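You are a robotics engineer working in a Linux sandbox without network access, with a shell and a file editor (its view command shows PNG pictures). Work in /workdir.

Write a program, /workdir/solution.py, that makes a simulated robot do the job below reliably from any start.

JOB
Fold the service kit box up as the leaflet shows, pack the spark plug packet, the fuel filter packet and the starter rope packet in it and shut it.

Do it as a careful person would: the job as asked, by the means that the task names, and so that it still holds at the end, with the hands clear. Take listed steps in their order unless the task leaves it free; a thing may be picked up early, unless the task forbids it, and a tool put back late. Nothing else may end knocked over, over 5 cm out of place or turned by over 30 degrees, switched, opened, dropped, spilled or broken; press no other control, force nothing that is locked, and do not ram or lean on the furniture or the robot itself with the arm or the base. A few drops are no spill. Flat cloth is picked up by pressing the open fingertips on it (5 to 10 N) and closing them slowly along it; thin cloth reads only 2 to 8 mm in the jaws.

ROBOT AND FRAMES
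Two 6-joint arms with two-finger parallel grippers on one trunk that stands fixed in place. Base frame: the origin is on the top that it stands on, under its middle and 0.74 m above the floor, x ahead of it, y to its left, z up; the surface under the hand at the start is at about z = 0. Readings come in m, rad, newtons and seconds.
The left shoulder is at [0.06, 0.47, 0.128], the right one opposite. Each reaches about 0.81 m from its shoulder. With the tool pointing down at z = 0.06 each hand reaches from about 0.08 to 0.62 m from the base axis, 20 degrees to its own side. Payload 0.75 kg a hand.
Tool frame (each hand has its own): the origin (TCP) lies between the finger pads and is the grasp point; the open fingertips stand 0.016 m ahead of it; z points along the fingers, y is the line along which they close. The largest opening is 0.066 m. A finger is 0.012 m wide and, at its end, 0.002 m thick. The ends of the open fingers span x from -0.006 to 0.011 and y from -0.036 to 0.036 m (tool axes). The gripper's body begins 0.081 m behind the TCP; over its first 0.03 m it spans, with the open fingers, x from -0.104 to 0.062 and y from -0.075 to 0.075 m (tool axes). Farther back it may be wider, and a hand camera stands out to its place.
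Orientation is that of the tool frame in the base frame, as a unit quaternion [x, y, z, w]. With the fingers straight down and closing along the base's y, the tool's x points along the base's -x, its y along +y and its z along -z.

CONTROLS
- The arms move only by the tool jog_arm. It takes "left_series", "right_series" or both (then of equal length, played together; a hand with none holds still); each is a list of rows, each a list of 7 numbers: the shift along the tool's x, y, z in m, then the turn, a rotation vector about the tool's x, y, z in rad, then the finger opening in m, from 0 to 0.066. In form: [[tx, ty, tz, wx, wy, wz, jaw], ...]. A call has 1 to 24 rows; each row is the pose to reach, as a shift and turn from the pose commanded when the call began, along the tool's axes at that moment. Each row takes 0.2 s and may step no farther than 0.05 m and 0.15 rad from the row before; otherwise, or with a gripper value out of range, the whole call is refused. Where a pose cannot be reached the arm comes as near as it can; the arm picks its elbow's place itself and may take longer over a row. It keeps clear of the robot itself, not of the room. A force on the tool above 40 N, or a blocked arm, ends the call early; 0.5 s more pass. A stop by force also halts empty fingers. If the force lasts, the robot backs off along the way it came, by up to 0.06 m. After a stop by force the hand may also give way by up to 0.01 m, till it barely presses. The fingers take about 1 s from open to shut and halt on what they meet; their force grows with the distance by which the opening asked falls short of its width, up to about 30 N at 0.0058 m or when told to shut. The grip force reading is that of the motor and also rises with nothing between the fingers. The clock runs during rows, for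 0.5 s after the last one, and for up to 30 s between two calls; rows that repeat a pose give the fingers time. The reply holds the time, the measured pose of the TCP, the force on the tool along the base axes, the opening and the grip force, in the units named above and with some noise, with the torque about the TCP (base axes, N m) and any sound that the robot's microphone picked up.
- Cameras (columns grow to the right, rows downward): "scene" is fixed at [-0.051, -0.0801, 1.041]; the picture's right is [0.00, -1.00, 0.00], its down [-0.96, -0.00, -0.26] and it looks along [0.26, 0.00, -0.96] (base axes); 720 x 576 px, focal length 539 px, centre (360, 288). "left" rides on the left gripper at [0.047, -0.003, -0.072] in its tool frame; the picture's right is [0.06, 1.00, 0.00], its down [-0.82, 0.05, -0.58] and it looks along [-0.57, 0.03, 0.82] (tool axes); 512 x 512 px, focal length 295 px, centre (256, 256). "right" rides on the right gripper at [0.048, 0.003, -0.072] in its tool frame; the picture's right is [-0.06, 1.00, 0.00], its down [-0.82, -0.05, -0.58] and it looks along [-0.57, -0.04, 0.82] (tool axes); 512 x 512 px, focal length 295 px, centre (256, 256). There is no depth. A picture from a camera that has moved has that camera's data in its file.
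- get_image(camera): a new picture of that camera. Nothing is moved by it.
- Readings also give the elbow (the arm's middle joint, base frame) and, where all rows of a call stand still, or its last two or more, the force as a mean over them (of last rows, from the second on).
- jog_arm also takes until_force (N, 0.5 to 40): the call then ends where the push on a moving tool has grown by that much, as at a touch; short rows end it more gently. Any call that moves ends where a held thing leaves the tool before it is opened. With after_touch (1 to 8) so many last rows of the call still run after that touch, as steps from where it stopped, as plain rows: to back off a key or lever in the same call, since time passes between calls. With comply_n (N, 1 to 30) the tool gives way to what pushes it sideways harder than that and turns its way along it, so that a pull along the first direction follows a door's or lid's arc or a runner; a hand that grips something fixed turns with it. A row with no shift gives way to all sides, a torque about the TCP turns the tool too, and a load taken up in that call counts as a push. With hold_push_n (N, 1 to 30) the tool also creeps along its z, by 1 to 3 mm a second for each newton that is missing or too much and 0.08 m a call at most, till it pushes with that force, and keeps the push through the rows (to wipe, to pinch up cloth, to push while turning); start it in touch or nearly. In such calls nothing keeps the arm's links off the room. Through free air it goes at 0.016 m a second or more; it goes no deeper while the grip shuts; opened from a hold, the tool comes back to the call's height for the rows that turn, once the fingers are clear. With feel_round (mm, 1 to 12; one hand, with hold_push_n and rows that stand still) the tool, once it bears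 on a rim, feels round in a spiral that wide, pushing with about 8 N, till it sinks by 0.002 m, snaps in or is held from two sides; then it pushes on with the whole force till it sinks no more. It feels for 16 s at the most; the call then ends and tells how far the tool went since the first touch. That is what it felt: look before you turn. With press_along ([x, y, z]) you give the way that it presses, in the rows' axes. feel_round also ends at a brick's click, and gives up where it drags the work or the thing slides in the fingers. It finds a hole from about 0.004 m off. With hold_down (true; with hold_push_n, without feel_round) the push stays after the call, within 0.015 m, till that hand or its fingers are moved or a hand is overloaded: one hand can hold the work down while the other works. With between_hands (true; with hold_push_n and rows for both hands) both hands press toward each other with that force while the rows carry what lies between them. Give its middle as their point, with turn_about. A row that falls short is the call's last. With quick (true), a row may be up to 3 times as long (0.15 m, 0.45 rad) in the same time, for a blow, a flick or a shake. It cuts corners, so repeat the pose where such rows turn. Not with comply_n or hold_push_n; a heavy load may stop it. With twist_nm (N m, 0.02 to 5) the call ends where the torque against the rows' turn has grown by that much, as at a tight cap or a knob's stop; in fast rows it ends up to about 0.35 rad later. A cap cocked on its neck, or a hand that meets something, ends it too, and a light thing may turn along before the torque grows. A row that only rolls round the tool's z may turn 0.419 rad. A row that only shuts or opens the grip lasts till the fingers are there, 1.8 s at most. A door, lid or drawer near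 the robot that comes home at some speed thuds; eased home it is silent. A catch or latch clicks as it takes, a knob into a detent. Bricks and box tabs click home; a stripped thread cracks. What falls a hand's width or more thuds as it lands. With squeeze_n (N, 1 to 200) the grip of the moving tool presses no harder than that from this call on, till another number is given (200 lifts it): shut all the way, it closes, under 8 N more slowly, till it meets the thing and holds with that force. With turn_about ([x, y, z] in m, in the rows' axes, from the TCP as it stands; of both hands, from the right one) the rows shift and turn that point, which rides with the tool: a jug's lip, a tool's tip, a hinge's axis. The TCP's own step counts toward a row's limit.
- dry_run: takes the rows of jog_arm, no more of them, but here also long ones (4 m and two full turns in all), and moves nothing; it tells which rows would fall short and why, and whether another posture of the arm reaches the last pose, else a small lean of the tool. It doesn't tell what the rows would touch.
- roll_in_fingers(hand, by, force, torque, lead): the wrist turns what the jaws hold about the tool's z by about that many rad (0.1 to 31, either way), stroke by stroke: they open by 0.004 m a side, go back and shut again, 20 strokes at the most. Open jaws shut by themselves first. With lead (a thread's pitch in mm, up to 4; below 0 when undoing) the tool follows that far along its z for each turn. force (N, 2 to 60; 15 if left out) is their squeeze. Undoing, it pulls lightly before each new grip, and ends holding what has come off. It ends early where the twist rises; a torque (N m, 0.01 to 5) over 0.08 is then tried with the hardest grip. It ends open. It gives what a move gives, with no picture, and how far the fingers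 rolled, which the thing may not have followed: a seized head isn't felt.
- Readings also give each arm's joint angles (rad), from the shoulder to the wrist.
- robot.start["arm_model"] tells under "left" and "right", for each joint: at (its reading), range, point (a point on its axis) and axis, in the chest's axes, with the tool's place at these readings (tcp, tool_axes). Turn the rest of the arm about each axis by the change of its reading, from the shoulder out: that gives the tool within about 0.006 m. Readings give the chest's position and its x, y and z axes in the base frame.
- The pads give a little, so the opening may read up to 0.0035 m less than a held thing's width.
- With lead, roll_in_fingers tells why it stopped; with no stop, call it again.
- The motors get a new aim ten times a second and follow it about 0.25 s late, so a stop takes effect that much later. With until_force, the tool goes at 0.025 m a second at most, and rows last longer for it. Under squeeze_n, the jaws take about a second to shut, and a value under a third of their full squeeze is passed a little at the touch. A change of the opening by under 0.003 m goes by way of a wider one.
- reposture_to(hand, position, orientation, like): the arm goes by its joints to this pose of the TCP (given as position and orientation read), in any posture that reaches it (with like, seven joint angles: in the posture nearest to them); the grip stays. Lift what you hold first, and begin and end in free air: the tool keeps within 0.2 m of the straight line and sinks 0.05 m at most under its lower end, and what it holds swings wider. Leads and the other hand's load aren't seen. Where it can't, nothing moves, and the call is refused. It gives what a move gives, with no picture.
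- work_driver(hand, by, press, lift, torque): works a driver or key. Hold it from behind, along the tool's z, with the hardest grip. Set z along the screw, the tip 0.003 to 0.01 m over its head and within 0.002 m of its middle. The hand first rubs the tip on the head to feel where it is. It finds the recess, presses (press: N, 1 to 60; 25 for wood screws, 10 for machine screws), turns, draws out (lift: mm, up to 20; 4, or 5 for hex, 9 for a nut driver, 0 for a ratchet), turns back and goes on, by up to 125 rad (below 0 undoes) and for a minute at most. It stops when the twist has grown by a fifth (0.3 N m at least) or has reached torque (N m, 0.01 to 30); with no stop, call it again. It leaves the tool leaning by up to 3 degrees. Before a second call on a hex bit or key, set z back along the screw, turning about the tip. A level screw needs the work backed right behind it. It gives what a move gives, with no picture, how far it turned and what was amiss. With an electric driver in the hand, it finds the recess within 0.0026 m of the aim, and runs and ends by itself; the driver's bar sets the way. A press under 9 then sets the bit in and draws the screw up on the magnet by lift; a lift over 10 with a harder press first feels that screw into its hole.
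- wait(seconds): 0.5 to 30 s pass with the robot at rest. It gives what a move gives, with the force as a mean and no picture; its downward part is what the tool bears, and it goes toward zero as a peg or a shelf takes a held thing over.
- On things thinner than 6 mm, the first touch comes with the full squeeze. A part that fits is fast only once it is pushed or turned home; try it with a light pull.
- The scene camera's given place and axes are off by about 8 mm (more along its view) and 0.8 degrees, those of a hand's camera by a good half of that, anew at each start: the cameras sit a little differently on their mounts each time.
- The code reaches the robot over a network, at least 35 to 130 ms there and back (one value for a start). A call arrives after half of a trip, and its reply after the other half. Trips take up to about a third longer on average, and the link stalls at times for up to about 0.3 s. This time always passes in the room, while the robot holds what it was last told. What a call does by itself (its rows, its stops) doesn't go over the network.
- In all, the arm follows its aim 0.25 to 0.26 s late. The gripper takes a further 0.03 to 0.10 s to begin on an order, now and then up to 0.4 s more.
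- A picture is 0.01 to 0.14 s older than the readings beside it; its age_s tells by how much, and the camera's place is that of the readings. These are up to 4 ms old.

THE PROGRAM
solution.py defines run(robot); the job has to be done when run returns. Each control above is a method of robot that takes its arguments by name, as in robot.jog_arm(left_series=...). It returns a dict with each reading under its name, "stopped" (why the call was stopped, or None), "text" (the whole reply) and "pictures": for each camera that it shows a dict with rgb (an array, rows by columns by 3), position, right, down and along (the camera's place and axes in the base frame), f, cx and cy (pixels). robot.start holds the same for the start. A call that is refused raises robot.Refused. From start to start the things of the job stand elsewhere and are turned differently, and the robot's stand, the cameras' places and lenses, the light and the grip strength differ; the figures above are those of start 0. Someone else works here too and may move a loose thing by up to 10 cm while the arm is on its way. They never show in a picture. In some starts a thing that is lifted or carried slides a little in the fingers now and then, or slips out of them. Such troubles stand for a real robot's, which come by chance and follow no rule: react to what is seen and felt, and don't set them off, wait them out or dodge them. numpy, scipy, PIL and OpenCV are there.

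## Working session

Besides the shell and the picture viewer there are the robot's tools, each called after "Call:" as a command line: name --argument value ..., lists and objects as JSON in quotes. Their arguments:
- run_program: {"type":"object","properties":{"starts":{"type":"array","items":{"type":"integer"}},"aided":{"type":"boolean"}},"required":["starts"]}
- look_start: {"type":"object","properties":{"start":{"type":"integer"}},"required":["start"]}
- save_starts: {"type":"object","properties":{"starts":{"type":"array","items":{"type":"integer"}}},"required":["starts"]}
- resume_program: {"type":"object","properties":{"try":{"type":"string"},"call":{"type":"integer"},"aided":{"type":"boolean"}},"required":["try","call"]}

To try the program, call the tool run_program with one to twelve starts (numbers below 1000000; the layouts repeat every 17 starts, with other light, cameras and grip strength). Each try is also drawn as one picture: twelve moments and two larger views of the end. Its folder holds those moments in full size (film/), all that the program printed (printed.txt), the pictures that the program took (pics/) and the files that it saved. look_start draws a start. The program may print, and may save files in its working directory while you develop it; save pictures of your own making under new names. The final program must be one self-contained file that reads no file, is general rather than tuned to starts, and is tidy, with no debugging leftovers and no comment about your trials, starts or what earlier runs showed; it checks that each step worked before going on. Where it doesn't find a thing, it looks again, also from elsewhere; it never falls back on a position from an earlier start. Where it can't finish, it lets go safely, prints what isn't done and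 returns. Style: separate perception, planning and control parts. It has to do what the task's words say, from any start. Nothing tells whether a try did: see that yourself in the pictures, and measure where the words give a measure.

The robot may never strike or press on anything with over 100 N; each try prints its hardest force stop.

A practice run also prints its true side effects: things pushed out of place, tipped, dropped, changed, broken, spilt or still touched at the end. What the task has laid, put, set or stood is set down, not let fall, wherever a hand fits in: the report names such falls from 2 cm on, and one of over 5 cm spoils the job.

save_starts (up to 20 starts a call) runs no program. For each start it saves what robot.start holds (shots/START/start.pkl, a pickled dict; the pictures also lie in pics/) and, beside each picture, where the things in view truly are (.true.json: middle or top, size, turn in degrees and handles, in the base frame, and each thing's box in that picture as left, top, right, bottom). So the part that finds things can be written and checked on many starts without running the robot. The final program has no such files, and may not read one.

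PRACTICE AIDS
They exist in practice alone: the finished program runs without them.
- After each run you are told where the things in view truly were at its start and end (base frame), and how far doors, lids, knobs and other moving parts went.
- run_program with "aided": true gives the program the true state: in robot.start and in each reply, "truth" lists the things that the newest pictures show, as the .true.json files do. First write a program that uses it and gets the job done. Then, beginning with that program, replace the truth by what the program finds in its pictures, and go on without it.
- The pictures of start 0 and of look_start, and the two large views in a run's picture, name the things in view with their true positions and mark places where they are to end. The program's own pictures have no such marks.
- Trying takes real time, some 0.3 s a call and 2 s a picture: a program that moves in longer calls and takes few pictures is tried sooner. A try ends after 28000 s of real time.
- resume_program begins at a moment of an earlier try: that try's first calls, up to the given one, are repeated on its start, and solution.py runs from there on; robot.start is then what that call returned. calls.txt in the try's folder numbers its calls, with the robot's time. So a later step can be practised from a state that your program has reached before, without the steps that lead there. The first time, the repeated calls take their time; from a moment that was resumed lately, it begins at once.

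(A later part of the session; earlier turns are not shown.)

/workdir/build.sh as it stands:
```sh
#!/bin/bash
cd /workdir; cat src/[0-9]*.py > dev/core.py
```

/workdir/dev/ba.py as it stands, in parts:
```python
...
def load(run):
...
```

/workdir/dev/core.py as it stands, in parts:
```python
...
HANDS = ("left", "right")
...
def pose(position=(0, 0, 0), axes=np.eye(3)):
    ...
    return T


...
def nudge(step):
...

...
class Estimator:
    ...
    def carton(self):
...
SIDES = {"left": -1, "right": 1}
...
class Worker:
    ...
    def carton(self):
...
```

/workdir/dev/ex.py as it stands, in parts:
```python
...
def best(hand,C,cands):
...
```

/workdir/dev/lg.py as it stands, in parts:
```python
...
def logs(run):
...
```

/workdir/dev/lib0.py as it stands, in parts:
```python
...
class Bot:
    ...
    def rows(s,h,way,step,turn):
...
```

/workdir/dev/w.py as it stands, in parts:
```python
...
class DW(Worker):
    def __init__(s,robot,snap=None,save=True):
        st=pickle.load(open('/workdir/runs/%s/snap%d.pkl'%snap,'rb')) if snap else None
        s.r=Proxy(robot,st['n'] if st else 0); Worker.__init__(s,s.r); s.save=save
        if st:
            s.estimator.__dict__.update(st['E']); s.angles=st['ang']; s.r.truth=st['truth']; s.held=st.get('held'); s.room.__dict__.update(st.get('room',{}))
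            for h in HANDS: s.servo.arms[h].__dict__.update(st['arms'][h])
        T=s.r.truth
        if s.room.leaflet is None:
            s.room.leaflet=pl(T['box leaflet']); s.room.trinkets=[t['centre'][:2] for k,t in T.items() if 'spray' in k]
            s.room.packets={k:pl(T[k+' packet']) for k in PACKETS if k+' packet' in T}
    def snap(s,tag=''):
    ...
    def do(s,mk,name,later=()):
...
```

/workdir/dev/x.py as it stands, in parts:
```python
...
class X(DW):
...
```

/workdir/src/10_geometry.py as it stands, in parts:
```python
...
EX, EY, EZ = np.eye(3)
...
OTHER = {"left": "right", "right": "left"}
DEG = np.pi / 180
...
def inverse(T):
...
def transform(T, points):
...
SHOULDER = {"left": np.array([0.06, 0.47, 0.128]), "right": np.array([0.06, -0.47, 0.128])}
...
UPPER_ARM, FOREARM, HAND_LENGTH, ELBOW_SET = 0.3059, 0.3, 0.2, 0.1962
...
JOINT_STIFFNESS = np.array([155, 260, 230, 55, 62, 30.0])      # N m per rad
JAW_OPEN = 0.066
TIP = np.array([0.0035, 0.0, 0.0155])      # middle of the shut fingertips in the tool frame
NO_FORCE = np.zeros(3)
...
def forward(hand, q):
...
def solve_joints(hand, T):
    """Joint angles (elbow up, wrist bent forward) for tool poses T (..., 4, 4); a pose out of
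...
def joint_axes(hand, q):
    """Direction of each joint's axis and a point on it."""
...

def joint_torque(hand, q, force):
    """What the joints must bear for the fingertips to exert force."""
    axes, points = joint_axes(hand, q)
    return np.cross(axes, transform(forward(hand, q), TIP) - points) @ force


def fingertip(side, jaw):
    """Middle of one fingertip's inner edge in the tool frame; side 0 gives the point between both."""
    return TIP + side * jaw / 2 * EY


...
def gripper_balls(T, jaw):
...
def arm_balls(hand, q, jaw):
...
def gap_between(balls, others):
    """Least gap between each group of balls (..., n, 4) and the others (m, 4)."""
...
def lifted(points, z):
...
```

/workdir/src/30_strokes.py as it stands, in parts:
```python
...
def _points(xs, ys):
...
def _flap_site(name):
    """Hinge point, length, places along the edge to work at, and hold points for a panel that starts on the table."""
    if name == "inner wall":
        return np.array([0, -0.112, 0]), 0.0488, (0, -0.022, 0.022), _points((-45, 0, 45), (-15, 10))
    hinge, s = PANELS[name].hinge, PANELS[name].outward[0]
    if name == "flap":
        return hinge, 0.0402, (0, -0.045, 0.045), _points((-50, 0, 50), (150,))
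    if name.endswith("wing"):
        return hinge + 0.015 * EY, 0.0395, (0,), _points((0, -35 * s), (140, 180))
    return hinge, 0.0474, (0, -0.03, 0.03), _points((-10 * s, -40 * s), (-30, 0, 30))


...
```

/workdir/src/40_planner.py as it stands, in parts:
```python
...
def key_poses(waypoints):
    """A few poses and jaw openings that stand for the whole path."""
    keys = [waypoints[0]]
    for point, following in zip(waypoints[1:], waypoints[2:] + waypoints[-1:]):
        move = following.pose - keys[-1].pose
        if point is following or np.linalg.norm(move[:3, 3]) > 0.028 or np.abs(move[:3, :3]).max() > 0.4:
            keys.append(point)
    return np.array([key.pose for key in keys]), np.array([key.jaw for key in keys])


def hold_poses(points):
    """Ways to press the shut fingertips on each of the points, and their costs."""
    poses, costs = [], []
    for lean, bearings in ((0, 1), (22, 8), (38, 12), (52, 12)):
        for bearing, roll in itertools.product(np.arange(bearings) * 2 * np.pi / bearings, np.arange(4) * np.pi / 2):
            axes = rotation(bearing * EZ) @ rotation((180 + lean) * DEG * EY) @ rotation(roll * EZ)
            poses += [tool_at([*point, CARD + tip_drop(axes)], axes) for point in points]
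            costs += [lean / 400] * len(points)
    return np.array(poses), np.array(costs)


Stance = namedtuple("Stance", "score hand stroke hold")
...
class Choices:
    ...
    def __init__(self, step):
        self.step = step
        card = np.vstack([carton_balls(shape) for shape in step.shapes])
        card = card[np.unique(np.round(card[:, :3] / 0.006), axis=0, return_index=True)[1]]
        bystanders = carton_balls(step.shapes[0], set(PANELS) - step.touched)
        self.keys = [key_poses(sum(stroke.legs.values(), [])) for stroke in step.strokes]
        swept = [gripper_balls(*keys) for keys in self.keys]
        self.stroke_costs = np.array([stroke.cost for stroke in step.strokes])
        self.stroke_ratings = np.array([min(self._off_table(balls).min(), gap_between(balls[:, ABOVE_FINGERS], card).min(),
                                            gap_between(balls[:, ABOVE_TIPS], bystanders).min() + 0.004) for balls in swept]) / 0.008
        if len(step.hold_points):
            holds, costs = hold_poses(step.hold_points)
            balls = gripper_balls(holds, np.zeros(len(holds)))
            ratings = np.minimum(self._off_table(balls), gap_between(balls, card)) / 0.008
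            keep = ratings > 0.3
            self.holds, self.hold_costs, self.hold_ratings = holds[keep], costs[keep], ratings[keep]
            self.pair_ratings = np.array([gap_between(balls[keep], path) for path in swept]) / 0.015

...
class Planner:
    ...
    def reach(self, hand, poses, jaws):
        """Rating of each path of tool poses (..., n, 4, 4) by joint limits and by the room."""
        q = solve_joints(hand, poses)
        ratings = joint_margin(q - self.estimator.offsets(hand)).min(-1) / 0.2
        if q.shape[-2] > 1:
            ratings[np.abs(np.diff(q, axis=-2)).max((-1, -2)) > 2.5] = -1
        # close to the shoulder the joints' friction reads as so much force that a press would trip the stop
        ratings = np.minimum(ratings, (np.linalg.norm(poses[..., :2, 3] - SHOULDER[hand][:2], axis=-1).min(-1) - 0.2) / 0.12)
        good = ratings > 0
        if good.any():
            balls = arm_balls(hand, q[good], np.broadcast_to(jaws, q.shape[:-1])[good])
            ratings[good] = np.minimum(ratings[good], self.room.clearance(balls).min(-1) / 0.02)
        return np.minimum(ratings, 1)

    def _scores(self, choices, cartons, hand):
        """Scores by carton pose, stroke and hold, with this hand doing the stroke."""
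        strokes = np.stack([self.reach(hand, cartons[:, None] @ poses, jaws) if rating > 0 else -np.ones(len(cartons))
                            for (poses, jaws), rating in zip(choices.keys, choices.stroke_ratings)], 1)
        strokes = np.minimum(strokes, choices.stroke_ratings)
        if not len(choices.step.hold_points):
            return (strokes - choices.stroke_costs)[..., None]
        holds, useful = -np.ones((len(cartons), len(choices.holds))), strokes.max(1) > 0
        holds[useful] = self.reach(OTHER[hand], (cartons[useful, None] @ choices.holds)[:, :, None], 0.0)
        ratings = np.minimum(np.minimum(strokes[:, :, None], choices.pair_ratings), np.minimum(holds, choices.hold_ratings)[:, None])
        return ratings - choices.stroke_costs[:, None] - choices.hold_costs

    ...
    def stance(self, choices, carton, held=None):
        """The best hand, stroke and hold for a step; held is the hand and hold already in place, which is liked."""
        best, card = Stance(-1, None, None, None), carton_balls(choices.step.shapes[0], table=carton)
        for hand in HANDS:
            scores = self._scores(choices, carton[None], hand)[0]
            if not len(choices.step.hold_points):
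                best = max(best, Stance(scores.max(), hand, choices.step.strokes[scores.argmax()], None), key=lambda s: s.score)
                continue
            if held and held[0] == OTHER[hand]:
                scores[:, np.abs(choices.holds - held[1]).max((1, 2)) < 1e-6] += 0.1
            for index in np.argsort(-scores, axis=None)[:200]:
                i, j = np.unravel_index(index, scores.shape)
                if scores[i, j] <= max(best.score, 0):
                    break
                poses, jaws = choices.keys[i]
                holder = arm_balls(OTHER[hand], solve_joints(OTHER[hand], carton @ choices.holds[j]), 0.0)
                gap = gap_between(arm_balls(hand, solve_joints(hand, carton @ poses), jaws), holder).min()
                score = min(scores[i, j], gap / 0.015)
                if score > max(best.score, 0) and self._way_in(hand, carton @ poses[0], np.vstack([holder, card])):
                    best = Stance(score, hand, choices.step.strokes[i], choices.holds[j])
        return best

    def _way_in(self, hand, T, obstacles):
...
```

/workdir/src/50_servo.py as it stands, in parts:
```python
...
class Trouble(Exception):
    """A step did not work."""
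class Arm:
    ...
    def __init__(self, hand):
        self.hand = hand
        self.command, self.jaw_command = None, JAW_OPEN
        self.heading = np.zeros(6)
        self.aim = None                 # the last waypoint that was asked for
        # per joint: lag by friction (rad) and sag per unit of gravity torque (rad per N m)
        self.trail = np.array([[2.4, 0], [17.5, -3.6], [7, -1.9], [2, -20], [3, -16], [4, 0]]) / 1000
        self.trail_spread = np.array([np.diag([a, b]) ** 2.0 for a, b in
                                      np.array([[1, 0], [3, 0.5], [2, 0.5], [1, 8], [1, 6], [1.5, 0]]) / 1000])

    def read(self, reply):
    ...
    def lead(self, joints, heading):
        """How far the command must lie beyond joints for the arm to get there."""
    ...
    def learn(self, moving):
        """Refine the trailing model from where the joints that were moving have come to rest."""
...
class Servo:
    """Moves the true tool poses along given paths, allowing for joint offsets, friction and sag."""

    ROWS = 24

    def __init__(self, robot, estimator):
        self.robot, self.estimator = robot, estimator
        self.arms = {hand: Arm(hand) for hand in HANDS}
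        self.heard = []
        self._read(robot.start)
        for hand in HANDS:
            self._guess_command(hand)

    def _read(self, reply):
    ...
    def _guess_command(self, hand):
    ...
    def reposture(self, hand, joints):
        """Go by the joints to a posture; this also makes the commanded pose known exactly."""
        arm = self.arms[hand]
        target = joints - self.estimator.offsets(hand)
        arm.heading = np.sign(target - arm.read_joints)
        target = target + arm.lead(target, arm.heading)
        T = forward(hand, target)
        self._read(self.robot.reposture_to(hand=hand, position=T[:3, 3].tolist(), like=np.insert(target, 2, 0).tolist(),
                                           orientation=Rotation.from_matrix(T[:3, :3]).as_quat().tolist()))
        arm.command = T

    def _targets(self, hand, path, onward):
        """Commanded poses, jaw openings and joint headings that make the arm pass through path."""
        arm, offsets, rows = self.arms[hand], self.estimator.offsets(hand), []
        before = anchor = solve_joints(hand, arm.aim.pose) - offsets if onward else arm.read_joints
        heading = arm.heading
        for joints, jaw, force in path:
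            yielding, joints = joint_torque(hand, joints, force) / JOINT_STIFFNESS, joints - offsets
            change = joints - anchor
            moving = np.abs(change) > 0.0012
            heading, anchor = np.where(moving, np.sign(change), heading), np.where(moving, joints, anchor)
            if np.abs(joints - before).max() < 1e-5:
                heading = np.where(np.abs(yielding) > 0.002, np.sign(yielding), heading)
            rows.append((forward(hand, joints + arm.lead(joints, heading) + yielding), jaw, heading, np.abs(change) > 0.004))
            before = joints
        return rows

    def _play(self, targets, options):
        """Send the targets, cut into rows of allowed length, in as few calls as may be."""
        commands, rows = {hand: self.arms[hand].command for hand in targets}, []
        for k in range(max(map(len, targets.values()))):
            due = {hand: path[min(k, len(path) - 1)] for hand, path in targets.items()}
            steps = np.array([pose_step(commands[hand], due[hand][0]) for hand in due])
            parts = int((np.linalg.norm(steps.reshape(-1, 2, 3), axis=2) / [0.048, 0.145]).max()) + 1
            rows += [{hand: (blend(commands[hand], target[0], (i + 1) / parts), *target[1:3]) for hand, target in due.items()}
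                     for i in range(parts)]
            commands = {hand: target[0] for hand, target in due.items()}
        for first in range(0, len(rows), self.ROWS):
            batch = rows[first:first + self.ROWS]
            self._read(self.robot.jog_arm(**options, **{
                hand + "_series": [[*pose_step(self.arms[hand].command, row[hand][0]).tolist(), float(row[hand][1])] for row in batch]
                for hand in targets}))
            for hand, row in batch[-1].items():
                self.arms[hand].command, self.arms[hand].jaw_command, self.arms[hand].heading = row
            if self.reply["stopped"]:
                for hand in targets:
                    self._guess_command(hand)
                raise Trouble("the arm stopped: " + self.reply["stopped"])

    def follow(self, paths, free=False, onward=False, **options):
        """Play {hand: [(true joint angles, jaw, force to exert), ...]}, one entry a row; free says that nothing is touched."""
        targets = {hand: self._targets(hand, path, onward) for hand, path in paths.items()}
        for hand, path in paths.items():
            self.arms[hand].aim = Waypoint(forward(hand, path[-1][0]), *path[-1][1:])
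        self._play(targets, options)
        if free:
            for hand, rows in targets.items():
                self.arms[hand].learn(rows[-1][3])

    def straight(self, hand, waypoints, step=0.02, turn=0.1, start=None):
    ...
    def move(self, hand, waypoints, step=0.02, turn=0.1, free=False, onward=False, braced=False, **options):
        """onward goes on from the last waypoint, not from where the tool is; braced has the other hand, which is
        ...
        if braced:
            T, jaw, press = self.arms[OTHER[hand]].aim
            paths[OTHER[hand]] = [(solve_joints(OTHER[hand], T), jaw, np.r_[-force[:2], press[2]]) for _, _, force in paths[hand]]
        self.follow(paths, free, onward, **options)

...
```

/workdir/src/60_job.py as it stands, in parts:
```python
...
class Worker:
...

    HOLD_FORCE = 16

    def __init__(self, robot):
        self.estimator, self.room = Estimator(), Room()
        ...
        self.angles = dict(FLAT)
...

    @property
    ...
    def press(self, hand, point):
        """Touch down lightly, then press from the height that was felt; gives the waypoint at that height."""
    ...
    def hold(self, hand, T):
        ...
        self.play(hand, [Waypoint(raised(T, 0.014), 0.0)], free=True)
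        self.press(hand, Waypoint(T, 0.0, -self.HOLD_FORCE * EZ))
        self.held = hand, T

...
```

```bash
cd /workdir
python - <<'EOF'
p='src/10_geometry.py'; s=open(p).read()
s=s.replace('''JAW_OPEN = 0.066
''','''JOINT_FRICTION = np.array([0.15, 2.6, 2.0, 0.1, 0.2, 0.05])     # N m, as it shows in the force reading
JAW_OPEN = 0.066
''')
s=s.replace('''def fingertip(side, jaw):''','''def friction_force(hand, q, heading):
    """What the joints' friction adds to the force that the arm believes it exerts."""
    axes, points = joint_axes(hand, q)
    return np.linalg.solve(np.hstack([np.cross(axes, forward(hand, q)[:3, 3] - points), axes]), JOINT_FRICTION * heading)[:3]


def fingertip(side, jaw):''')
open(p,'w').write(s)

p='src/50_servo.py'; s=open(p).read()
s=s.replace('''            rows.append((forward(hand, joints + arm.lead(joints, heading) + yielding), jaw''','''            if force.any():
                shares = np.linspace(1, 0.3, 15)
                readings = np.linalg.norm(np.outer(shares, force) + friction_force(hand, joints, heading), axis=1)
                yielding = yielding * shares[np.argmin(np.maximum(readings, self.SAFE_READING))]
            rows.append((forward(hand, joints + arm.lead(joints, heading) + yielding), jaw''')
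s=s.replace("    ROWS = 24\n","    ROWS = 24\n    SAFE_READING = 34       # N; the robot stops at 40\n")
s=s.replace('''            if self.reply["stopped"]:
                for hand in targets:
                    self._guess_command(hand)
                raise Trouble("the arm stopped: " + self.reply["stopped"])
''','''            if self.reply["stopped"] or any("out of reach" in key for key in self.reply):
                for hand in targets:
                    self.guess_command(hand)
                raise Trouble("the arm stopped: %s" % (self.reply["stopped"] or "a pose was out of reach"))
''')
s=s.replace("_guess_command","guess_command")
s=s.replace('''    def guess_command(self, hand):
        arm = self.arms[hand]
        arm.command = forward(hand, arm.read_joints + arm.lead(arm.read_joints, np.zeros(6)))
''','''    def guess_command(self, hand, heading=np.zeros(6)):
        arm = self.arms[hand]
        arm.command, arm.exact = forward(hand, arm.read_joints + arm.lead(arm.read_joints, heading)), False
''')
s=s.replace("        arm.command = T\n","        arm.command, arm.exact = T, True\n")
s=s.replace("        self.heading = np.zeros(6)\n","        self.exact = False              # whether the command is known, not guessed\n        self.heading = np.zeros(6)\n")
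s=s.replace('''            for hand, rows in targets.items():
                self.arms[hand].learn(rows[-1][3])''','''            for hand, rows in targets.items():
                if self.arms[hand].exact:
                    self.arms[hand].learn(rows[-1][3])''')
open(p,'w').write(s)

p='src/40_planner.py'; s=open(p).read()
s=s.replace('''    return np.array([key.pose for key in keys]), np.array([key.jaw for key in keys])
''','''    return tuple(np.array(column) for column in zip(*keys))


def as_commanded(balls, forces):
    """A working arm's balls (keys, n, 4), and the same as they lie towards the holding arm in the commanded poses,
    which is where the robot checks them."""
    shift = 0.0008 * forces * [2, 2, 1] + 0.02 * EZ
    return np.concatenate([balls, balls + lifted(shift, 0.0)[:, None]]).reshape(-1, 4)
''')
s=s.replace("swept = [gripper_balls(*keys) for keys in self.keys]","swept = [gripper_balls(poses, jaws) for poses, jaws, _ in self.keys]")
s=s.replace("np.array([gap_between(balls[keep], path) for path in swept]) / 0.015","np.array([gap_between(balls[keep], as_commanded(path, keys[2]))\n                                          for path, keys in zip(swept, self.keys)]) / 0.02")
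s=s.replace("for (poses, jaws), rating in zip(choices.keys","for (poses, jaws, _), rating in zip(choices.keys")
s=s.replace("poses, jaws = choices.keys[i]","poses, jaws, forces = choices.keys[i]")
s=s.replace('''                gap = gap_between(arm_balls(hand, solve_joints(hand, carton @ poses), jaws), holder).min()
                score = min(scores[i, j], gap / 0.015)''','''                worker = as_commanded(arm_balls(hand, solve_joints(hand, carton @ poses), jaws), forces @ carton[:3, :3].T)
                score = min(scores[i, j], gap_between(worker, holder) / 0.02)''')
s=s.replace('''        # close to the shoulder the joints' friction reads as so much force that a press would trip the stop
        ratings = np.minimum(ratings, (np.linalg.norm(poses[..., :2, 3] - SHOULDER[hand][:2], axis=-1).min(-1) - 0.2) / 0.12)
''','''        # with the elbow nearly straight or nearly shut, the joints' friction reads as so much force that little is left to work with
        ratings = np.minimum(ratings, np.interp(q[..., 2] - ELBOW_SET, np.array([10, 55, 125, 155]) * DEG, [0, 1, 1, 0]).min(-1))
''')
open(p,'w').write(s)
p='dev/w.py'; s=open(p).read()
s=s.replace("s.servo.arms[h].__dict__.update(st['arms'][h])","s.servo.arms[h].__dict__.update(st['arms'][h],exact=st['arms'][h].get('exact',True))")
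open(p,'w').write(s)
EOF
./build.sh
cat > solution.py <<'EOF'
import sys; sys.path.insert(0,'/workdir/dev')
from x import *
def run(robot):
    d=X(robot,('025_start4',48)); d.room.trinkets=d.room.trinkets[:]
    for mk,n in [(lift_step,'left side'),(fold_step,'left side'),(lift_step,'right side'),(fold_step,'right side')]+[(ear_step,a+' '+b+' ear') for b in ('front','back') for a in SIDES]+[(lift_step,'inner wall'),(fold_step,'inner wall')]:
        d.do(mk,n); d.snap()
EOF
```

```text
(no output)
```

Call:
resume_program --try "025_start4" --call 48 --aided true

```text
start 4: the program crashed; ended at 103 s after 11 calls; force stops 0; side effects: kit box is still touched; kit box left side is still touched; picture: runs/033_start4/film.png
truly, at the start (base frame, m): service kit box middle [0.214, -0.144, 0.002], turned -38.0 degrees; spark plug packet middle [0.087, 0.098, 0.01], turned 172.0 degrees; service kit box inside top [0.215, -0.143, 0.003], turned -38.0 degrees; fuel filter packet middle [0.237, 0.162, 0.01], turned 120.0 degrees; starter rope packet middle [0.677, 0.152, 0.009], turned 20.0 degrees; service kit box right back ear middle [0.36, -0.153, 0.002], turned to 0.0 degrees (shut 90.0, open 0.0); service kit box right side middle [0.308, -0.219, 0.002], turned to 0.0 degrees (shut 90.0, open 0.0); box leaflet middle [0.549, -0.132, 0.133], turned -105.0 degrees; service kit box right lid wing middle [0.404, -0.081, 0.002], turned to 0.0 degrees (shut 90.0, open 0.0); service kit box lid flap middle [0.363, 0.044, 0.002], turned to 0.0 degrees (shut 90.0, open 0.0); service kit box right front ear middle [0.253, -0.287, 0.002], turned to -0.0 degrees (shut 90.0, open 0.0); service kit box back wall middle [0.267, -0.077, 0.002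], turned to -0.0 degrees (shut 90.0, open 0.0); service kit box left lid wing middle [0.232, 0.055, 0.002], turned to 0.0 degrees (shut 90.0, open 0.0); service kit box lid middle [0.316, -0.015, 0.002], turned to -0.0 degrees (shut 90.0, open 0.0); service kit box front wall middle [0.16, -0.211, 0.002], turned to -0.0 degrees (shut 90.0, open 0.0); service kit box wall top middle [0.144, -0.232, 0.002], turned to -0.0 degrees (shut 90.0, open 0.0)
truly, at the end (base frame, m): service kit box middle [0.22, -0.194, 0.002], turned -10.0 degrees; spark plug packet middle [0.087, 0.098, 0.01], turned 172.0 degrees; service kit box inside top [0.221, -0.193, 0.003], turned -10.0 degrees; fuel filter packet middle [0.237, 0.162, 0.01], turned 120.0 degrees; starter rope packet middle [0.677, 0.152, 0.009], turned 20.0 degrees; service kit box left side middle [0.102, -0.173, 0.002], turned to 0.0 degrees (shut 90.0, open 0.0); service kit box back wall middle [0.236, -0.11, 0.002], turned to 0.1 degrees (shut 90.0, open 0.0); service kit box left back ear middle [0.117, -0.09, 0.002], turned to 0.1 degrees (shut 90.0, open 0.0); service kit box right side middle [0.339, -0.215, 0.002], turned to 0.1 degrees (shut 90.0, open 0.0); service kit box right back ear middle [0.353, -0.132, 0.002], turned to 0.1 degrees (shut 90.0, open 0.0); service kit box lid middle [0.25, -0.032, 0.002], turned to -0.1 degrees (shut 90.0, open 0.0); service kit box front wall middle [0.205, -0.278, 0.002], turned to 0.2 degrees (shut 90.0, open 0.0); service kit box wall top middle [0.201, -0.305, 0.002], turned to -0.1 degrees (shut 90.0, open 0.0); service kit box right lid wing middle [0.358, -0.048, 0.002], turned to 0.0 degrees (shut 90.0, open 0.0); service kit box left lid wing middle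 [0.143, -0.01, 0.002], turned to 0.0 degrees (shut 90.0, open 0.0); service kit box right front ear middle [0.323, -0.301, 0.002], turned to 0.2 degrees (shut 90.0, open 0.0)
truly, parts that move: service kit box right back ear turns from 90 (shut) to 0 (open) degrees: 0 at the start, 0 to 0.1 on the way, 0.1 at the end; service kit box right side turns from 90 (shut) to 0 (open) degrees: 0 at the start, 0 to 0.1 on the way, 0.1 at the end; service kit box right lid wing turns from 90 (shut) to 0 (open) degrees: 0 at the start, 0 to 0 on the way, 0 at the end; service kit box lid flap turns from 90 (shut) to 0 (open) degrees: 0 at the start, 0 to 0 on the way, 0 at the end; service kit box right front ear turns from 90 (shut) to 0 (open) degrees: -0 at the start, -0 to 0.2 on the way, 0.2 at the end; service kit box back wall turns from 90 (shut) to 0 (open) degrees: -0 at the start, -0 to 0.1 on the way, 0.1 at the end; service kit box left lid wing turns from 90 (shut) to 0 (open) degrees: 0 at the start, 0 to 0 on the way, 0 at the end; service kit box lid turns from 90 (shut) to 0 (open) degrees: -0 at the start, -0.1 to -0 on the way, -0.1 at the end
== lift left side right score 0.91 cost 0.00 hold (array([10., 30.]), array([ 31., -53., -79.]))
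   [59] STOP stopped in row 9 (left hand): the arm was blocked (arm near the other arm); the commanded pose is now the measured one
Traceback (most recent call last):
  File "solution.py", line 6, in run
    d.do(mk,n); d.snap()
    ~~~~^^^^^^
  File "/workdir/dev/w.py", line 44, in do
    s.perform(ch.step,st); s.look(st.hand,False)
    ~~~~~~~~~^^^^^^^^^^^^
  File "/workdir/dev/core.py", line 1399, in perform
    getattr(self, "_" + step.kind)(hand, legs)
    ~~~~~~~~~~~~~~~~~~~~~~~~~~~~~~^^^^^^^^^^^^
  File "/workdir/dev/core.py", line 1404, in _lift
    self.play(hand, legs["reach"][1:], 0.003, onward=True)
    ~~~~~~~~~^^^^^^^^^^^^^^^^^^^^^^^^^^^^^^^^^^^^^^^^^^^^^
  File "/workdir/dev/core.py", line 1361, in play
    self.servo.move(hand, placed(self.carton, waypoints), step, 0.14, braced=braced, **options)
    ~~~~~~~~~~~~~~~^^^^^^^^^^^^^^^^^^^^^^^^^^^^^^^^^^^^^^^^^^^^^^^^^^^^^^^^^^^^^^^^^^^^^^^^^^^^
  File "/workdir/dev/core.py", line 1298, in move
    self.follow(paths, free, onward, **options)
    ~~~~~~~~~~~^^^^^^^^^^^^^^^^^^^^^^^^^^^^^^^^
  File "/workdir/dev/core.py", line 1271, in follow
    self._play(targets, options)
    ~~~~~~~~~~^^^^^^^^^^^^^^^^^^
  File "/workdir/dev/core.py", line 1264, in _play
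    raise Trouble("the arm stopped: %s" % (self.reply["stopped"] or "a pose was out of reach"))
core.Trouble: the arm stopped: stopped in row 9 (left hand): the arm was blocked (arm near the other arm); the commanded pose is now the measured one
```

```bash
cd /workdir/dev && cat > cg.py <<'EOF'
# commanded gap between the arms in one call: cg.py run snaprun snapn call
from lg import *
run,sr,sn,call=sys.argv[1],sys.argv[2],int(sys.argv[3]),int(sys.argv[4])
st=pickle.load(open('/workdir/runs/%s/snap%d.pkl'%(sr,sn),'rb')); cmd={h:st['arms'][h]['command'] for h in HANDS}; jaw={h:st['arms'][h]['jaw_command'] for h in HANDS}
for n,name,k,r in logs(run):
    if name=='reposture_to': cmd[k['hand']]=pose(k['position'],Rotation.from_quat(k['orientation']).as_matrix())
    if n==call:
        B={h:arm_balls(h,np.delete(r[h+'_joint angles'],2),r[h+'_grip_width']) for h in HANDS}; print('measured gap',gap_between(B['left'],B['right'])*1e3)
        for i in range(max(len(k.get(h+'_series',[])) for h in HANDS)):
            T={h:cmd[h]@nudge(np.array(k[h+'_series'][i][:6])) if h+'_series' in k else cmd[h] for h in HANDS}
            B={h:arm_balls(h,solve_joints(h,T[h]),k[h+'_series'][i][6] if h+'_series' in k else jaw[h]) for h in HANDS}
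            G=cdist(B['left'][:,:3],B['right'][:,:3])-B['left'][:,3:]-B['right'][:,3]
            print(i+1,T['left'][:3,3]*1e3,T['right'][:3,3]*1e3,'gap %.0f'%(G.min()*1e3),np.unravel_index(G.argmin(),G.shape))
        print({h:np.array(r[h+'_position'])*1e3 for h in HANDS}); break
    for h in HANDS:
        if h+'_series' in k: cmd[h]=cmd[h]@nudge(np.array(k[h+'_series'][-1][:6])); jaw[h]=k[h+'_series'][-1][6]
EOF
python cg.py 033_start4 025_start4 48 59; python cg.py 031_start4 025_start4 48 94 | head -5
```

```text
measured gap 24.73394337618561
1 [ 233.8 -138.7  -22.5] [  99.2 -168.    25. ] gap 32 (np.int64(22), np.int64(18))
2 [ 233.8 -138.7  -22.5] [ 100.5 -168.2   23. ] gap 31 (np.int64(22), np.int64(18))
3 [ 233.8 -138.7  -22.5] [ 101.9 -168.4   21. ] gap 30 (np.int64(22), np.int64(18))
4 [ 233.8 -138.7  -22.5] [ 101.5 -170.2   18.8] gap 31 (np.int64(22), np.int64(18))
5 [ 220.1 -140.9  -24.3] [ 105.8 -172.7   19.4] gap 19 (np.int64(22), np.int64(18))
6 [ 218.8 -141.1  -24.5] [ 109.1 -171.9   19.4] gap 15 (np.int64(22), np.int64(18))
7 [ 217.5 -141.2  -24.7] [ 112.8 -169.2   29.3] gap 10 (np.int64(22), np.int64(18))
8 [ 205.8 -142.5  -26.7] [ 117.2 -175.5   19.8] gap 0 (np.int64(21), np.int64(18))
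9 [ 194.1 -143.5  -28.6] [ 121.7 -176.9   20.1] gap -11 (np.int64(21), np.int64(18))
{'left': array([ 236.4, -154.3,   12.4]), 'right': array([ 103.6, -168.7,   22.9])}
measured gap 5.241519062009269
1 [190.1  -3.5  33.1] [253.1 -20.5   3.3] gap -27 (np.int64(6), np.int64(17))
2 [190.7  -6.7  54.2] [253.2 -20.5   3.3] gap -22 (np.int64(4), np.int64(17))
3 [190.7  -6.5  54.7] [253.2 -20.5   3.3] gap -22 (np.int64(4), np.int64(17))
4 [190.6  -6.2  55.3] [253.3 -20.5   3.3] gap -22 (np.int64(4), np.int64(17))
```

View /workdir/runs/033_start4/film/11_103s.png

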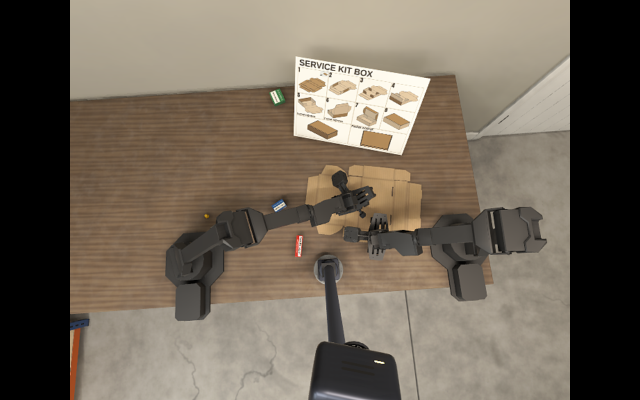

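```bash
cd /workdir && python - <<'EOF'
p='src/10_geometry.py'; s=open(p).read()
s=s.replace('''def joint_torque(hand, q, force):
    """What the joints must bear for the fingertips to exert force."""
    axes, points = joint_axes(hand, q)
    return np.cross(axes, transform(forward(hand, q), TIP) - points) @ force
''','''def joint_yield(hand, q, force):
    """How far the joints give way when the fingertips exert force."""
    axes, points = joint_axes(hand, q)
    return np.cross(axes, transform(forward(hand, q), TIP) - points) @ force / JOINT_STIFFNESS


def bracing(force):
    """The force of the hand that holds the carton down while the other exerts force; the table's friction helps it."""
    return np.r_[-0.6 * force[:2], -16.0]
''')
open(p,'w').write(s)
p='src/50_servo.py'; s=open(p).read()
s=s.replace("joint_torque(hand, joints, force) / JOINT_STIFFNESS","joint_yield(hand, joints, force)")
s=s.replace('''            T, jaw, press = self.arms[OTHER[hand]].aim
            paths[OTHER[hand]] = [(solve_joints(OTHER[hand], T), jaw, np.r_[-force[:2], press[2]]) for _, _, force in paths[hand]]''','''            T, jaw, _ = self.arms[OTHER[hand]].aim
            paths[OTHER[hand]] = [(solve_joints(OTHER[hand], T), jaw, bracing(force)) for _, _, force in paths[hand]]''')
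open(p,'w').write(s)
p='src/60_job.py'; s=open(p).read()
s=s.replace("-self.HOLD_FORCE * EZ","bracing(NO_FORCE)").replace("    HOLD_FORCE = 16\n\n","")
open(p,'w').write(s)
p='src/40_planner.py'; s=open(p).read()
a=s.index('def as_commanded'); b=s.index('def hold_poses')
s=s[:a]+'''def as_commanded(balls, forces):
    """A working gripper's balls (keys, n, 4), and the same about as they lie towards the holding one in the
    commanded poses, which is where the robot checks them."""
    shift = forces * [0.0018, 0.0018, 0.0008] + 0.025 * EZ
    return np.concatenate([balls, balls + lifted(shift, 0.0)[:, None]]).reshape(-1, 4)


def gap_between_arms(hand, joints, jaws, forces, holder):
    """Least gap between a working arm and the holding arm with the joint angles holder, as they are and as commanded."""
    other = OTHER[hand]
    gaps = [gap_between(arm_balls(hand, joints, jaws), arm_balls(other, holder, 0.0)).min() + 0.005]
    for q, jaw, force in zip(joints, jaws, forces):
        gaps.append(gap_between(arm_balls(hand, q + joint_yield(hand, q, force), jaw),
                                arm_balls(other, holder + joint_yield(other, holder, bracing(force)), 0.0)))
    return min(gaps) - 0.005


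'''+s[b:]
a=s.index("                holder = arm_balls(OTHER[hand]"); b=s.index("                    best = Stance(score, hand")
s=s[:a]+'''                holder = solve_joints(OTHER[hand], carton @ choices.holds[j])
                gap = gap_between_arms(hand, solve_joints(hand, carton @ poses), jaws, forces @ carton[:3, :3].T, holder)
                score = min(scores[i, j], gap / 0.02)
                if score > max(best.score, 0) and self._way_in(hand, carton @ poses[0], np.vstack([arm_balls(OTHER[hand], holder, 0.0), card])):
'''+s[b:]
s=s.replace('''        if point is following or np.linalg.norm(move[:3, 3]) > 0.028 or np.abs(move[:3, :3]).max() > 0.4:''','''        if (point is following or np.linalg.norm(move[:3, 3]) > 0.028 or np.abs(move[:3, :3]).max() > 0.4
                or np.linalg.norm(point.force - keys[-1].force) > 7):''')
open(p,'w').write(s)
p='src/30_strokes.py'; s=open(p).read()
s=s.replace("push=14","push=13")
s=s.replace("_points((0, -35 * s), (140, 180))","_points((0, -35 * s, -65 * s), (140, 190))").replace("_points((-10 * s, -40 * s), (-30, 0, 30))","_points((-10 * s, -45 * s), (-35, 0, 35))")
s=s.replace("_points((-45, 0, 45), (-15, 10))","_points((-45, 0, 45), (-10, 25))").replace("_points((-50, 0, 50), (150,))","_points((-50, 0, 50), (125, 150))")
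open(p,'w').write(s)
EOF
./build.sh; cat dev/t_plan2.py
```

```text
from t_plan import *
import pickle
steps=pickle.load(open('/tmp/steps.pkl','rb'))
for n in map(int,sys.argv[1:]):
    R,c=room_of(n); P=Planner(R,Estimator()); t=time.time()
    cost,gaps,_=P.slides(FLAT,c); print('start',n,c[:2],int(c[2]/DEG),'leaflet',R.leaflet[:2],'gap0 %.3f'%P.carton_clearance(FLAT,c[None])[0],'free',(gaps>.005).sum(),'cost<1.5',((gaps>.005)&(cost<1.5)).sum(),'t %.1f'%(time.time()-t))
    ok=np.flatnonzero((gaps>.005)&(cost<3)); ok=ok[np.argsort(cost[ok])]; ok=ok[::max(1,len(ok)//120)]
    t=time.time(); sc=np.array([P.survey(ch,P.places[ok]) for ch in steps]); 
    print('  t %.1f'%(time.time()-t),'best/step',sc.max(1),'\n  n>.5',(sc>.5).sum(1),'of',len(ok))
    for i in np.argsort(-np.clip(sc,0,.6).sum(0))[:3]: print('  ',P.places[ok[i]]*[1,1,1/DEG],'%.2f'%cost[ok[i]],np.maximum(sc[:,i],0).round(1))
```

Call:
resume_program --try "025_start4" --call 48 --aided true

```text
start 4: the program crashed; ended at 102 s after 11 calls; force stops 0; side effects: kit box is still touched; kit box left side is still touched; picture: runs/034_start4/film.png
truly, at the start (base frame, m): service kit box middle [0.214, -0.144, 0.002], turned -38.0 degrees; spark plug packet middle [0.087, 0.098, 0.01], turned 172.0 degrees; service kit box inside top [0.215, -0.143, 0.003], turned -38.0 degrees; fuel filter packet middle [0.237, 0.162, 0.01], turned 120.0 degrees; starter rope packet middle [0.677, 0.152, 0.009], turned 20.0 degrees; service kit box right back ear middle [0.36, -0.153, 0.002], turned to 0.0 degrees (shut 90.0, open 0.0); service kit box right side middle [0.308, -0.219, 0.002], turned to 0.0 degrees (shut 90.0, open 0.0); box leaflet middle [0.549, -0.132, 0.133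], turned -105.0 degrees; service kit box right lid wing middle [0.404, -0.081, 0.002], turned to 0.0 degrees (shut 90.0, open 0.0); service kit box lid flap middle [0.363, 0.044, 0.002], turned to 0.0 degrees (shut 90.0, open 0.0); service kit box right front ear middle [0.253, -0.287, 0.002], turned to -0.0 degrees (shut 90.0, open 0.0); service kit box back wall middle [0.267, -0.077, 0.002], turned to -0.0 degrees (shut 90.0, open 0.0); service kit box left lid wing middle [0.232, 0.055, 0.002], turned to 0.0 degrees (shut 90.0, open 0.0); service kit box lid middle [0.316, -0.015, 0.002], turned to -0.0 degrees (shut 90.0, open 0.0); service kit box front wall middle [0.16, -0.211, 0.002], turned to -0.0 degrees (shut 90.0, open 0.0); service kit box wall top middle [0.144, -0.232, 0.002], turned to -0.0 degrees (shut 90.0, open 0.0)
truly, at the end (base frame, m): service kit box middle [0.221, -0.194, 0.002], turned -10.0 degrees; spark plug packet middle [0.087, 0.098, 0.01], turned 172.0 degrees; service kit box inside top [0.221, -0.192, 0.003], turned -10.0 degrees; fuel filter packet middle [0.237, 0.162, 0.01], turned 120.0 degrees; starter rope packet middle [0.677, 0.152, 0.009], turned 20.0 degrees; service kit box left side middle [0.102, -0.173, 0.002], turned to 0.0 degrees (shut 90.0, open 0.0); service kit box back wall middle [0.236, -0.11, 0.002], turned to 0.1 degrees (shut 90.0, open 0.0); service kit box left front ear middle [0.087, -0.259, 0.002], turned to 0.1 degrees (shut 90.0, open 0.0); service kit box left back ear middle [0.117, -0.09, 0.002], turned to 0.1 degrees (shut 90.0, open 0.0); service kit box right back ear middle [0.354, -0.132, 0.002], turned to 0.1 degrees (shut 90.0, open 0.0); service kit box lid middle [0.25, -0.031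, 0.002], turned to -0.1 degrees (shut 90.0, open 0.0); service kit box right side middle [0.339, -0.215, 0.002], turned to 0.1 degrees (shut 90.0, open 0.0); service kit box front wall middle [0.206, -0.278, 0.002], turned to 0.2 degrees (shut 90.0, open 0.0); service kit box wall top middle [0.201, -0.304, 0.002], turned to -0.1 degrees (shut 90.0, open 0.0); service kit box right lid wing middle [0.358, -0.048, 0.002], turned to 0.0 degrees (shut 90.0, open 0.0); service kit box inner wall middle [0.196, -0.33, 0.002], turned to 0.1 degrees (shut 90.0, open 0.0)
truly, parts that move: service kit box right back ear turns from 90 (shut) to 0 (open) degrees: 0 at the start, 0 to 0.1 on the way, 0.1 at the end; service kit box right side turns from 90 (shut) to 0 (open) degrees: 0 at the start, 0 to 0.1 on the way, 0.1 at the end; service kit box right lid wing turns from 90 (shut) to 0 (open) degrees: 0 at the start, 0 to 0 on the way, 0 at the end; service kit box lid flap turns from 90 (shut) to 0 (open) degrees: 0 at the start, 0 to 0 on the way, 0 at the end; service kit box right front ear turns from 90 (shut) to 0 (open) degrees: -0 at the start, -0 to 0.2 on the way, 0.2 at the end; service kit box back wall turns from 90 (shut) to 0 (open) degrees: -0 at the start, -0 to 0.1 on the way, 0.1 at the end; service kit box left lid wing turns from 90 (shut) to 0 (open) degrees: 0 at the start, 0 to 0 on the way, 0 at the end; service kit box lid turns from 90 (shut) to 0 (open) degrees: -0 at the start, -0.1 to -0 on the way, -0.1 at the end
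== lift left side right score 0.88 cost 0.03 hold (array([10., 35.]), array([ 31., -53., -79.]))
Traceback (most recent call last):
  File "solution.py", line 6, in run
    d.do(mk,n); d.snap()
    ~~~~^^^^^^
  File "/workdir/dev/w.py", line 44, in do
    s.perform(ch.step,st); s.look(st.hand,False)
    ~~~~~~~~~^^^^^^^^^^^^
  File "/workdir/dev/core.py", line 1413, in perform
    getattr(self, "_" + step.kind)(hand, legs)
    ~~~~~~~~~~~~~~~~~~~~~~~~~~~~~~^^^^^^^^^^^^
  File "/workdir/dev/core.py", line 1419, in _lift
    self.note(hand, legs["reach"][-1])
    ~~~~~~~~~^^^^^^^^^^^^^^^^^^^^^^^^^
  File "/workdir/dev/x.py", line 11, in note
    s.state('  err %s f %s |F|%.0f w %.1f %s'%((transform(t,TIP)-transform(p.pose,TIP))*1e3,(R@wrist_force(s.servo,hand)).round(),np.linalg.norm(a.force),a.jaw*1e3,h))
                                                                                               ~~~~~~~~~~~^^^^^^^^^^^^^^
  File "/workdir/dev/x.py", line 5, in wrist_force
    J=np.stack([joint_torque(hand,q,e) for e in np.eye(3)],1); w=1/(a.trail[:,0]*JOINT_STIFFNESS+.1)
                ^^^^^^^^^^^^
NameError: name 'joint_torque' is not defined
```

```bash
cd /workdir && sed -i 's/joint_torque(hand,q,e)/joint_yield(hand,q,e)*JOINT_STIFFNESS/' dev/x.py
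```

```text
(no output)
```

Call:
resume_program --try "025_start4" --call 48 --aided true

```text
start 4: the program crashed; ended at 276 s after 91 calls; force stops 0; side effects: kit box lid is still touched; kit box left back ear is still touched; kit box left side is still touched; picture: runs/035_start4/film.png
truly, at the start (base frame, m): service kit box middle [0.214, -0.144, 0.002], turned -38.0 degrees; spark plug packet middle [0.087, 0.098, 0.01], turned 172.0 degrees; service kit box inside top [0.215, -0.143, 0.003], turned -38.0 degrees; fuel filter packet middle [0.237, 0.162, 0.01], turned 120.0 degrees; starter rope packet middle [0.677, 0.152, 0.009], turned 20.0 degrees; service kit box right back ear middle [0.36, -0.153, 0.002], turned to 0.0 degrees (shut 90.0, open 0.0); service kit box right side middle [0.308, -0.219, 0.002], turned to 0.0 degrees (shut 90.0, open 0.0); box leaflet middle [0.549, -0.132, 0.133], turned -105.0 degrees; service kit box right lid wing middle [0.404, -0.081, 0.002], turned to 0.0 degrees (shut 90.0, open 0.0); service kit box lid flap middle [0.363, 0.044, 0.002], turned to 0.0 degrees (shut 90.0, open 0.0); service kit box right front ear middle [0.253, -0.287, 0.002], turned to -0.0 degrees (shut 90.0, open 0.0); service kit box back wall middle [0.267, -0.077, 0.002], turned to -0.0 degrees (shut 90.0, open 0.0); service kit box left lid wing middle [0.232, 0.055, 0.002], turned to 0.0 degrees (shut 90.0, open 0.0); service kit box lid middle [0.316, -0.015, 0.002], turned to -0.0 degrees (shut 90.0, open 0.0); service kit box front wall middle [0.16, -0.211, 0.002], turned to -0.0 degrees (shut 90.0, open 0.0); service kit box wall top middle [0.144, -0.232, 0.002], turned to -0.0 degrees (shut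 90.0, open 0.0)
truly, at the end (base frame, m): service kit box middle [0.218, -0.188, 0.005], turned -10.0 degrees; spark plug packet middle [0.087, 0.098, 0.01], turned 172.0 degrees; service kit box inside top [0.218, -0.186, 0.006], turned -10.0 degrees; fuel filter packet middle [0.237, 0.162, 0.01], turned 120.0 degrees; starter rope packet middle [0.677, 0.152, 0.009], turned 20.0 degrees; service kit box left back ear middle [0.135, -0.138, 0.03], turned to 152.6 degrees (shut 90.0, open 0.0); service kit box lid middle [0.246, -0.025, 0.001], turned to 2.7 degrees (shut 90.0, open 0.0); service kit box left side middle [0.117, -0.17, 0.028], turned to 76.2 degrees (shut 90.0, open 0.0); service kit box lid flap middle [0.259, 0.049, 0.001], turned to 0.2 degrees (shut 90.0, open 0.0); service kit box left front ear middle [0.134, -0.235, 0.035], turned to 83.7 degrees (shut 90.0, open 0.0); service kit box back wall middle [0.232, -0.104, 0.003], turned to -2.1 degrees (shut 90.0, open 0.0); service kit box right lid wing middle [0.354, -0.041, 0.002], turned to 0.1 degrees (shut 90.0, open 0.0); service kit box left lid wing middle [0.139, -0.004, 0.002], turned to 0.3 degrees (shut 90.0, open 0.0); service kit box front wall middle [0.203, -0.272, 0.006], turned to 0.3 degrees (shut 90.0, open 0.0); service kit box right back ear middle [0.335, -0.122, 0.026], turned to -0.4 degrees (shut 90.0, open 0.0); service kit box wall top middle [0.198, -0.298, 0.006], turned to -0.1 degrees (shut 90.0, open 0.0)
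truly, parts that move: service kit box right back ear turns from 90 (shut) to 0 (open) degrees: 0 at the start, -8.9 to 0.1 on the way, -0.4 at the end; service kit box right side turns from 90 (shut) to 0 (open) degrees: 0 at the start, 0 to 139.6 on the way, 72.3 at the end; service kit box right lid wing turns from 90 (shut) to 0 (open) degrees: 0 at the start, 0 to 0.1 on the way, 0.1 at the end; service kit box lid flap turns from 90 (shut) to 0 (open) degrees: 0 at the start, 0 to 0.2 on the way, 0.2 at the end; service kit box right front ear turns from 90 (shut) to 0 (open) degrees: -0 at the start, -9 to 159.7 on the way, 84.4 at the end; service kit box back wall turns from 90 (shut) to 0 (open) degrees: -0 at the start, -2.9 to 0.2 on the way, -2.1 at the end; service kit box left lid wing turns from 90 (shut) to 0 (open) degrees: 0 at the start, 0 to 0.3 on the way, 0.3 at the end; service kit box lid turns from 90 (shut) to 0 (open) degrees: -0 at the start, -0.2 to 3.7 on the way, 2.7 at the end
 w 29.7 hold [-1.  7. -0.] |F|21 box [0.218, -0.19, 0.001] -10.0 0 RBE=-9 RS=140 RFE=-9 LS=74 LBE=-5
96 look box [0.218, -0.19, 0.001] -10.0 0 RS=73 LFE=-5 LS=74 LBE=-5
SNAP 96 
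== ear left front ear right score 0.67 cost 0.00 hold (array([-50., 140.]), array([   0.,    0., -100.]))
112   err [ 1.4  0.2 -0.5] f [-4. -1.  3.] |F|13 w 2.7 hold [ 0. -0.  0.] |F|22 box [0.218, -0.19, 0.002] -10.0 0 LFE=160 LS=77 LBE=-5
115 look box [0.218, -0.189, 0.002] -10.0 0 LFE=84 LS=72 LBE=-5
SNAP 115 
== ear right front ear right score 1.10 cost 0.00 hold (array([-50., 140.]), array([   0.,    0., -100.]))
122   err [-1.4 -1.4 -1.3] f [ 2. -1.  5.] |F|15 w 3.2 hold [1. 2. 0.] |F|22 box [0.218, -0.189, 0.002] -10.0 0 RS=78 RFE=160 LS=72 LBE=-5
125 look box [0.218, -0.189, 0.002] -10.0 0 RS=72 RFE=84 LS=72 LBE=-5
SNAP 125 
== ear left back ear right score 0.90 cost 0.10 hold (array([  0., 190.]), array([   0.,    0., -100.]))
   [139] right hand out of reach, approached as far as the arm can row 3 (row 3: joint 6 at its end (1 is at the shoulder); short by 0.003 m and 0.052 rad)
Traceback (most recent call last):
  File "solution.py", line 6, in run
    d.do(mk,n); d.snap()
    ~~~~^^^^^^
  File "/workdir/dev/w.py", line 44, in do
    s.perform(ch.step,st); s.look(st.hand,False)
    ~~~~~~~~~^^^^^^^^^^^^
  File "/workdir/dev/core.py", line 1413, in perform
    getattr(self, "_" + step.kind)(hand, legs)
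    ~~~~~~~~~~~~~~~~~~~~~~~~~~~~~~^^^^^^^^^^^^
  File "/workdir/dev/core.py", line 1433, in _ear
    self.play(hand, legs["fold"])
    ~~~~~~~~~^^^^^^^^^^^^^^^^^^^^
  File "/workdir/dev/core.py", line 1375, in play
    self.servo.move(hand, placed(self.carton, waypoints), step, 0.14, braced=braced, **options)
    ~~~~~~~~~~~~~~~^^^^^^^^^^^^^^^^^^^^^^^^^^^^^^^^^^^^^^^^^^^^^^^^^^^^^^^^^^^^^^^^^^^^^^^^^^^^
  File "/workdir/dev/core.py", line 1314, in move
    self.follow(paths, free, onward, **options)
    ~~~~~~~~~~~^^^^^^^^^^^^^^^^^^^^^^^^^^^^^^^^
  File "/workdir/dev/core.py", line 1287, in follow
    self._play(targets, options)
    ~~~~~~~~~~^^^^^^^^^^^^^^^^^^
  File "/workdir/dev/core.py", line 1280, in _play
    raise Trouble("the arm stopped: %s" % (self.reply["stopped"] or "a pose was out of reach"))
core.Trouble: the arm stopped: a pose was out of reach
```

```bash
cd /workdir && head -16 runs/035_start4/printed.txt | cut -c1-200; python dev/lg.py 035_start4 right 134 140; python - <<'EOF'
import pickle
s=pickle.load(open('/workdir/shots/4/start.pkl','rb'))
m=s['arm_model']['right']
print(m if not isinstance(m,dict) else {k:(v if k!='joints' else [(j['at'],j['range']) for j in v]) for k,v in m.items()})
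st=pickle.load(open('/workdir/runs/035_start4/snap125.pkl','rb')); print(st['E']['state'].round(3))
EOF
```

```text
== lift left side right score 0.88 cost 0.03 hold (array([10., 35.]), array([ 31., -53., -79.]))
59   err [-1.7  0.2  0.8] f [ 17.   0. -14.] |F|22 w 66.1 hold [ 1.  2. -0.] |F|26 box [0.221, -0.194, 0.002] -10.0 0 
61   err [-0.9 -2.1 -1.4] f [10. -1.  3.] |F|17 w 66.0 hold [ 1.  3. -0.] |F|28 box [0.223, -0.194, 0.001] -9.0 0 LS=31
63 look box [0.223, -0.194, 0.002] -9.0 0 LS=10
SNAP 63 
== fold left side right score 0.97 cost 0.03 hold (array([10., 35.]), array([ 31., -53., -79.]))
68   err [ 2.5 -2.2  1. ] f [  9.   2. -17.] |F|20 w 29.9 hold [ 0.  1. -0.] |F|25 box [0.223, -0.194, 0.001] -9.0 0 LFE=-14 LS=142 LBE=-14
70 look box [0.222, -0.194, 0.001] -9.0 0 LFE=-5 LS=74 LBE=-5
SNAP 70 
== lift right side right score 0.91 cost 0.00 hold (array([-10.,  35.]), array([ -0., -62., -79.]))
   refit None
84   err [ 0.  -1.  -0.5] f [-15.   1. -12.] |F|24 w 66.2 hold [-1.  5. -1.] |F|23 box [0.221, -0.191, 0.002] -9.0 0 LFE=-5 LS=74 LBE=-5
86   err [-2.  -3.6  0.9] f [-10.   1. -11.] |F|25 w 66.1 hold [-2.  5. -1.] |F|23 box [0.218, -0.191, 0.001] -10.0 0 RS=36 LFE=-5 LS=74 LBE=-5
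88 look box [0.218, -0.191, 0.001] -10.0 0 RS=13 LFE=-5 LS=74 LBE=-5
SNAP 88 
== fold right side right score 0.58 cost 0.03 hold (array([-10.,  35.]), array([ -0., -62., -79.]))
134 jog_arm 1 t264 [104.4 -66.   91.4] F [-1.6, 2.4, 5.9] w65.9 g 0.0 [1.61, 0.09, 1.99, -0.42, 0.83, 0.4] 
136 jog_arm 6 t266 [120.3 -67.5  41.5] F [-0.8, 3.3, 5.4] w39.8 g 0.0 [1.56, 0.18, 2.06, -0.49, 0.66, 0.46] 
137 jog_arm 2 t269 [120.9 -68.4  39.3] F [-1.4, 3.2, 2.6] w2.3 g 12.3 [1.56, 0.19, 2.07, -0.49, 0.65, 0.46] 
138 jog_arm 24 t274 [ 139.5 -148.6   46.1] F [-2.3, -11.0, -2.6] w2.3 g 12.7 [1.48, 0.26, 1.92, -0.27, 1.25, 2.82] 
139 jog_arm 3 t276 [ 131.4 -150.    46. ] F [0.2, -9.9, -2.2] w4.4 g 14.2 [1.46, 0.26, 1.91, -0.19, 1.28, 3.03] 
{'at': [0.72204, 0.18064, 0.0, 1.40743, -0.00017, 1.56643, 0.71838], 'range': [[-3.05433, 3.05433], [-1.81514, 1.22173], [0.0, 0.0], [0.03491, 3.10669], [-3.05433, 3.05433], [-1.8326, 2.19911], [-3.05433, 3.05433]], 'point': [[0.06, -0.47, -0.048], [0.06, -0.47, 0.0], [0.06, -0.47, 0.0], [0.1444, -0.3956, 0.2844], [0.2945, -0.2635, 0.281], [0.3695, -0.1974, 0.2792], [0.3685, -0.1983, 0.1745]], 'axis': [[0.0, 0.0, 1.0], [-0.6609, 0.7505, 0.0], [0.0, 0.0, 0.0], [-0.6609, 0.7505, 0.0], [0.7503, 0.6608, -0.0174], [-0.6609, 0.7504, -0.0001], [-0.0097, -0.0087, -0.9999]], 'slides': [False, False, False, False, False, False, False], 'tcp': [0.3677, -0.1991, 0.0795], 'tool_axes': [[-1.0, -0.0028, 0.0089], [-0.0029, 1.0, -0.0086], [-0.0089, -0.0087, -0.9999]]}Traceback (most recent call last):
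  File "<stdin>", line 5, in <module>
ModuleNotFoundError: No module named 'core'
```

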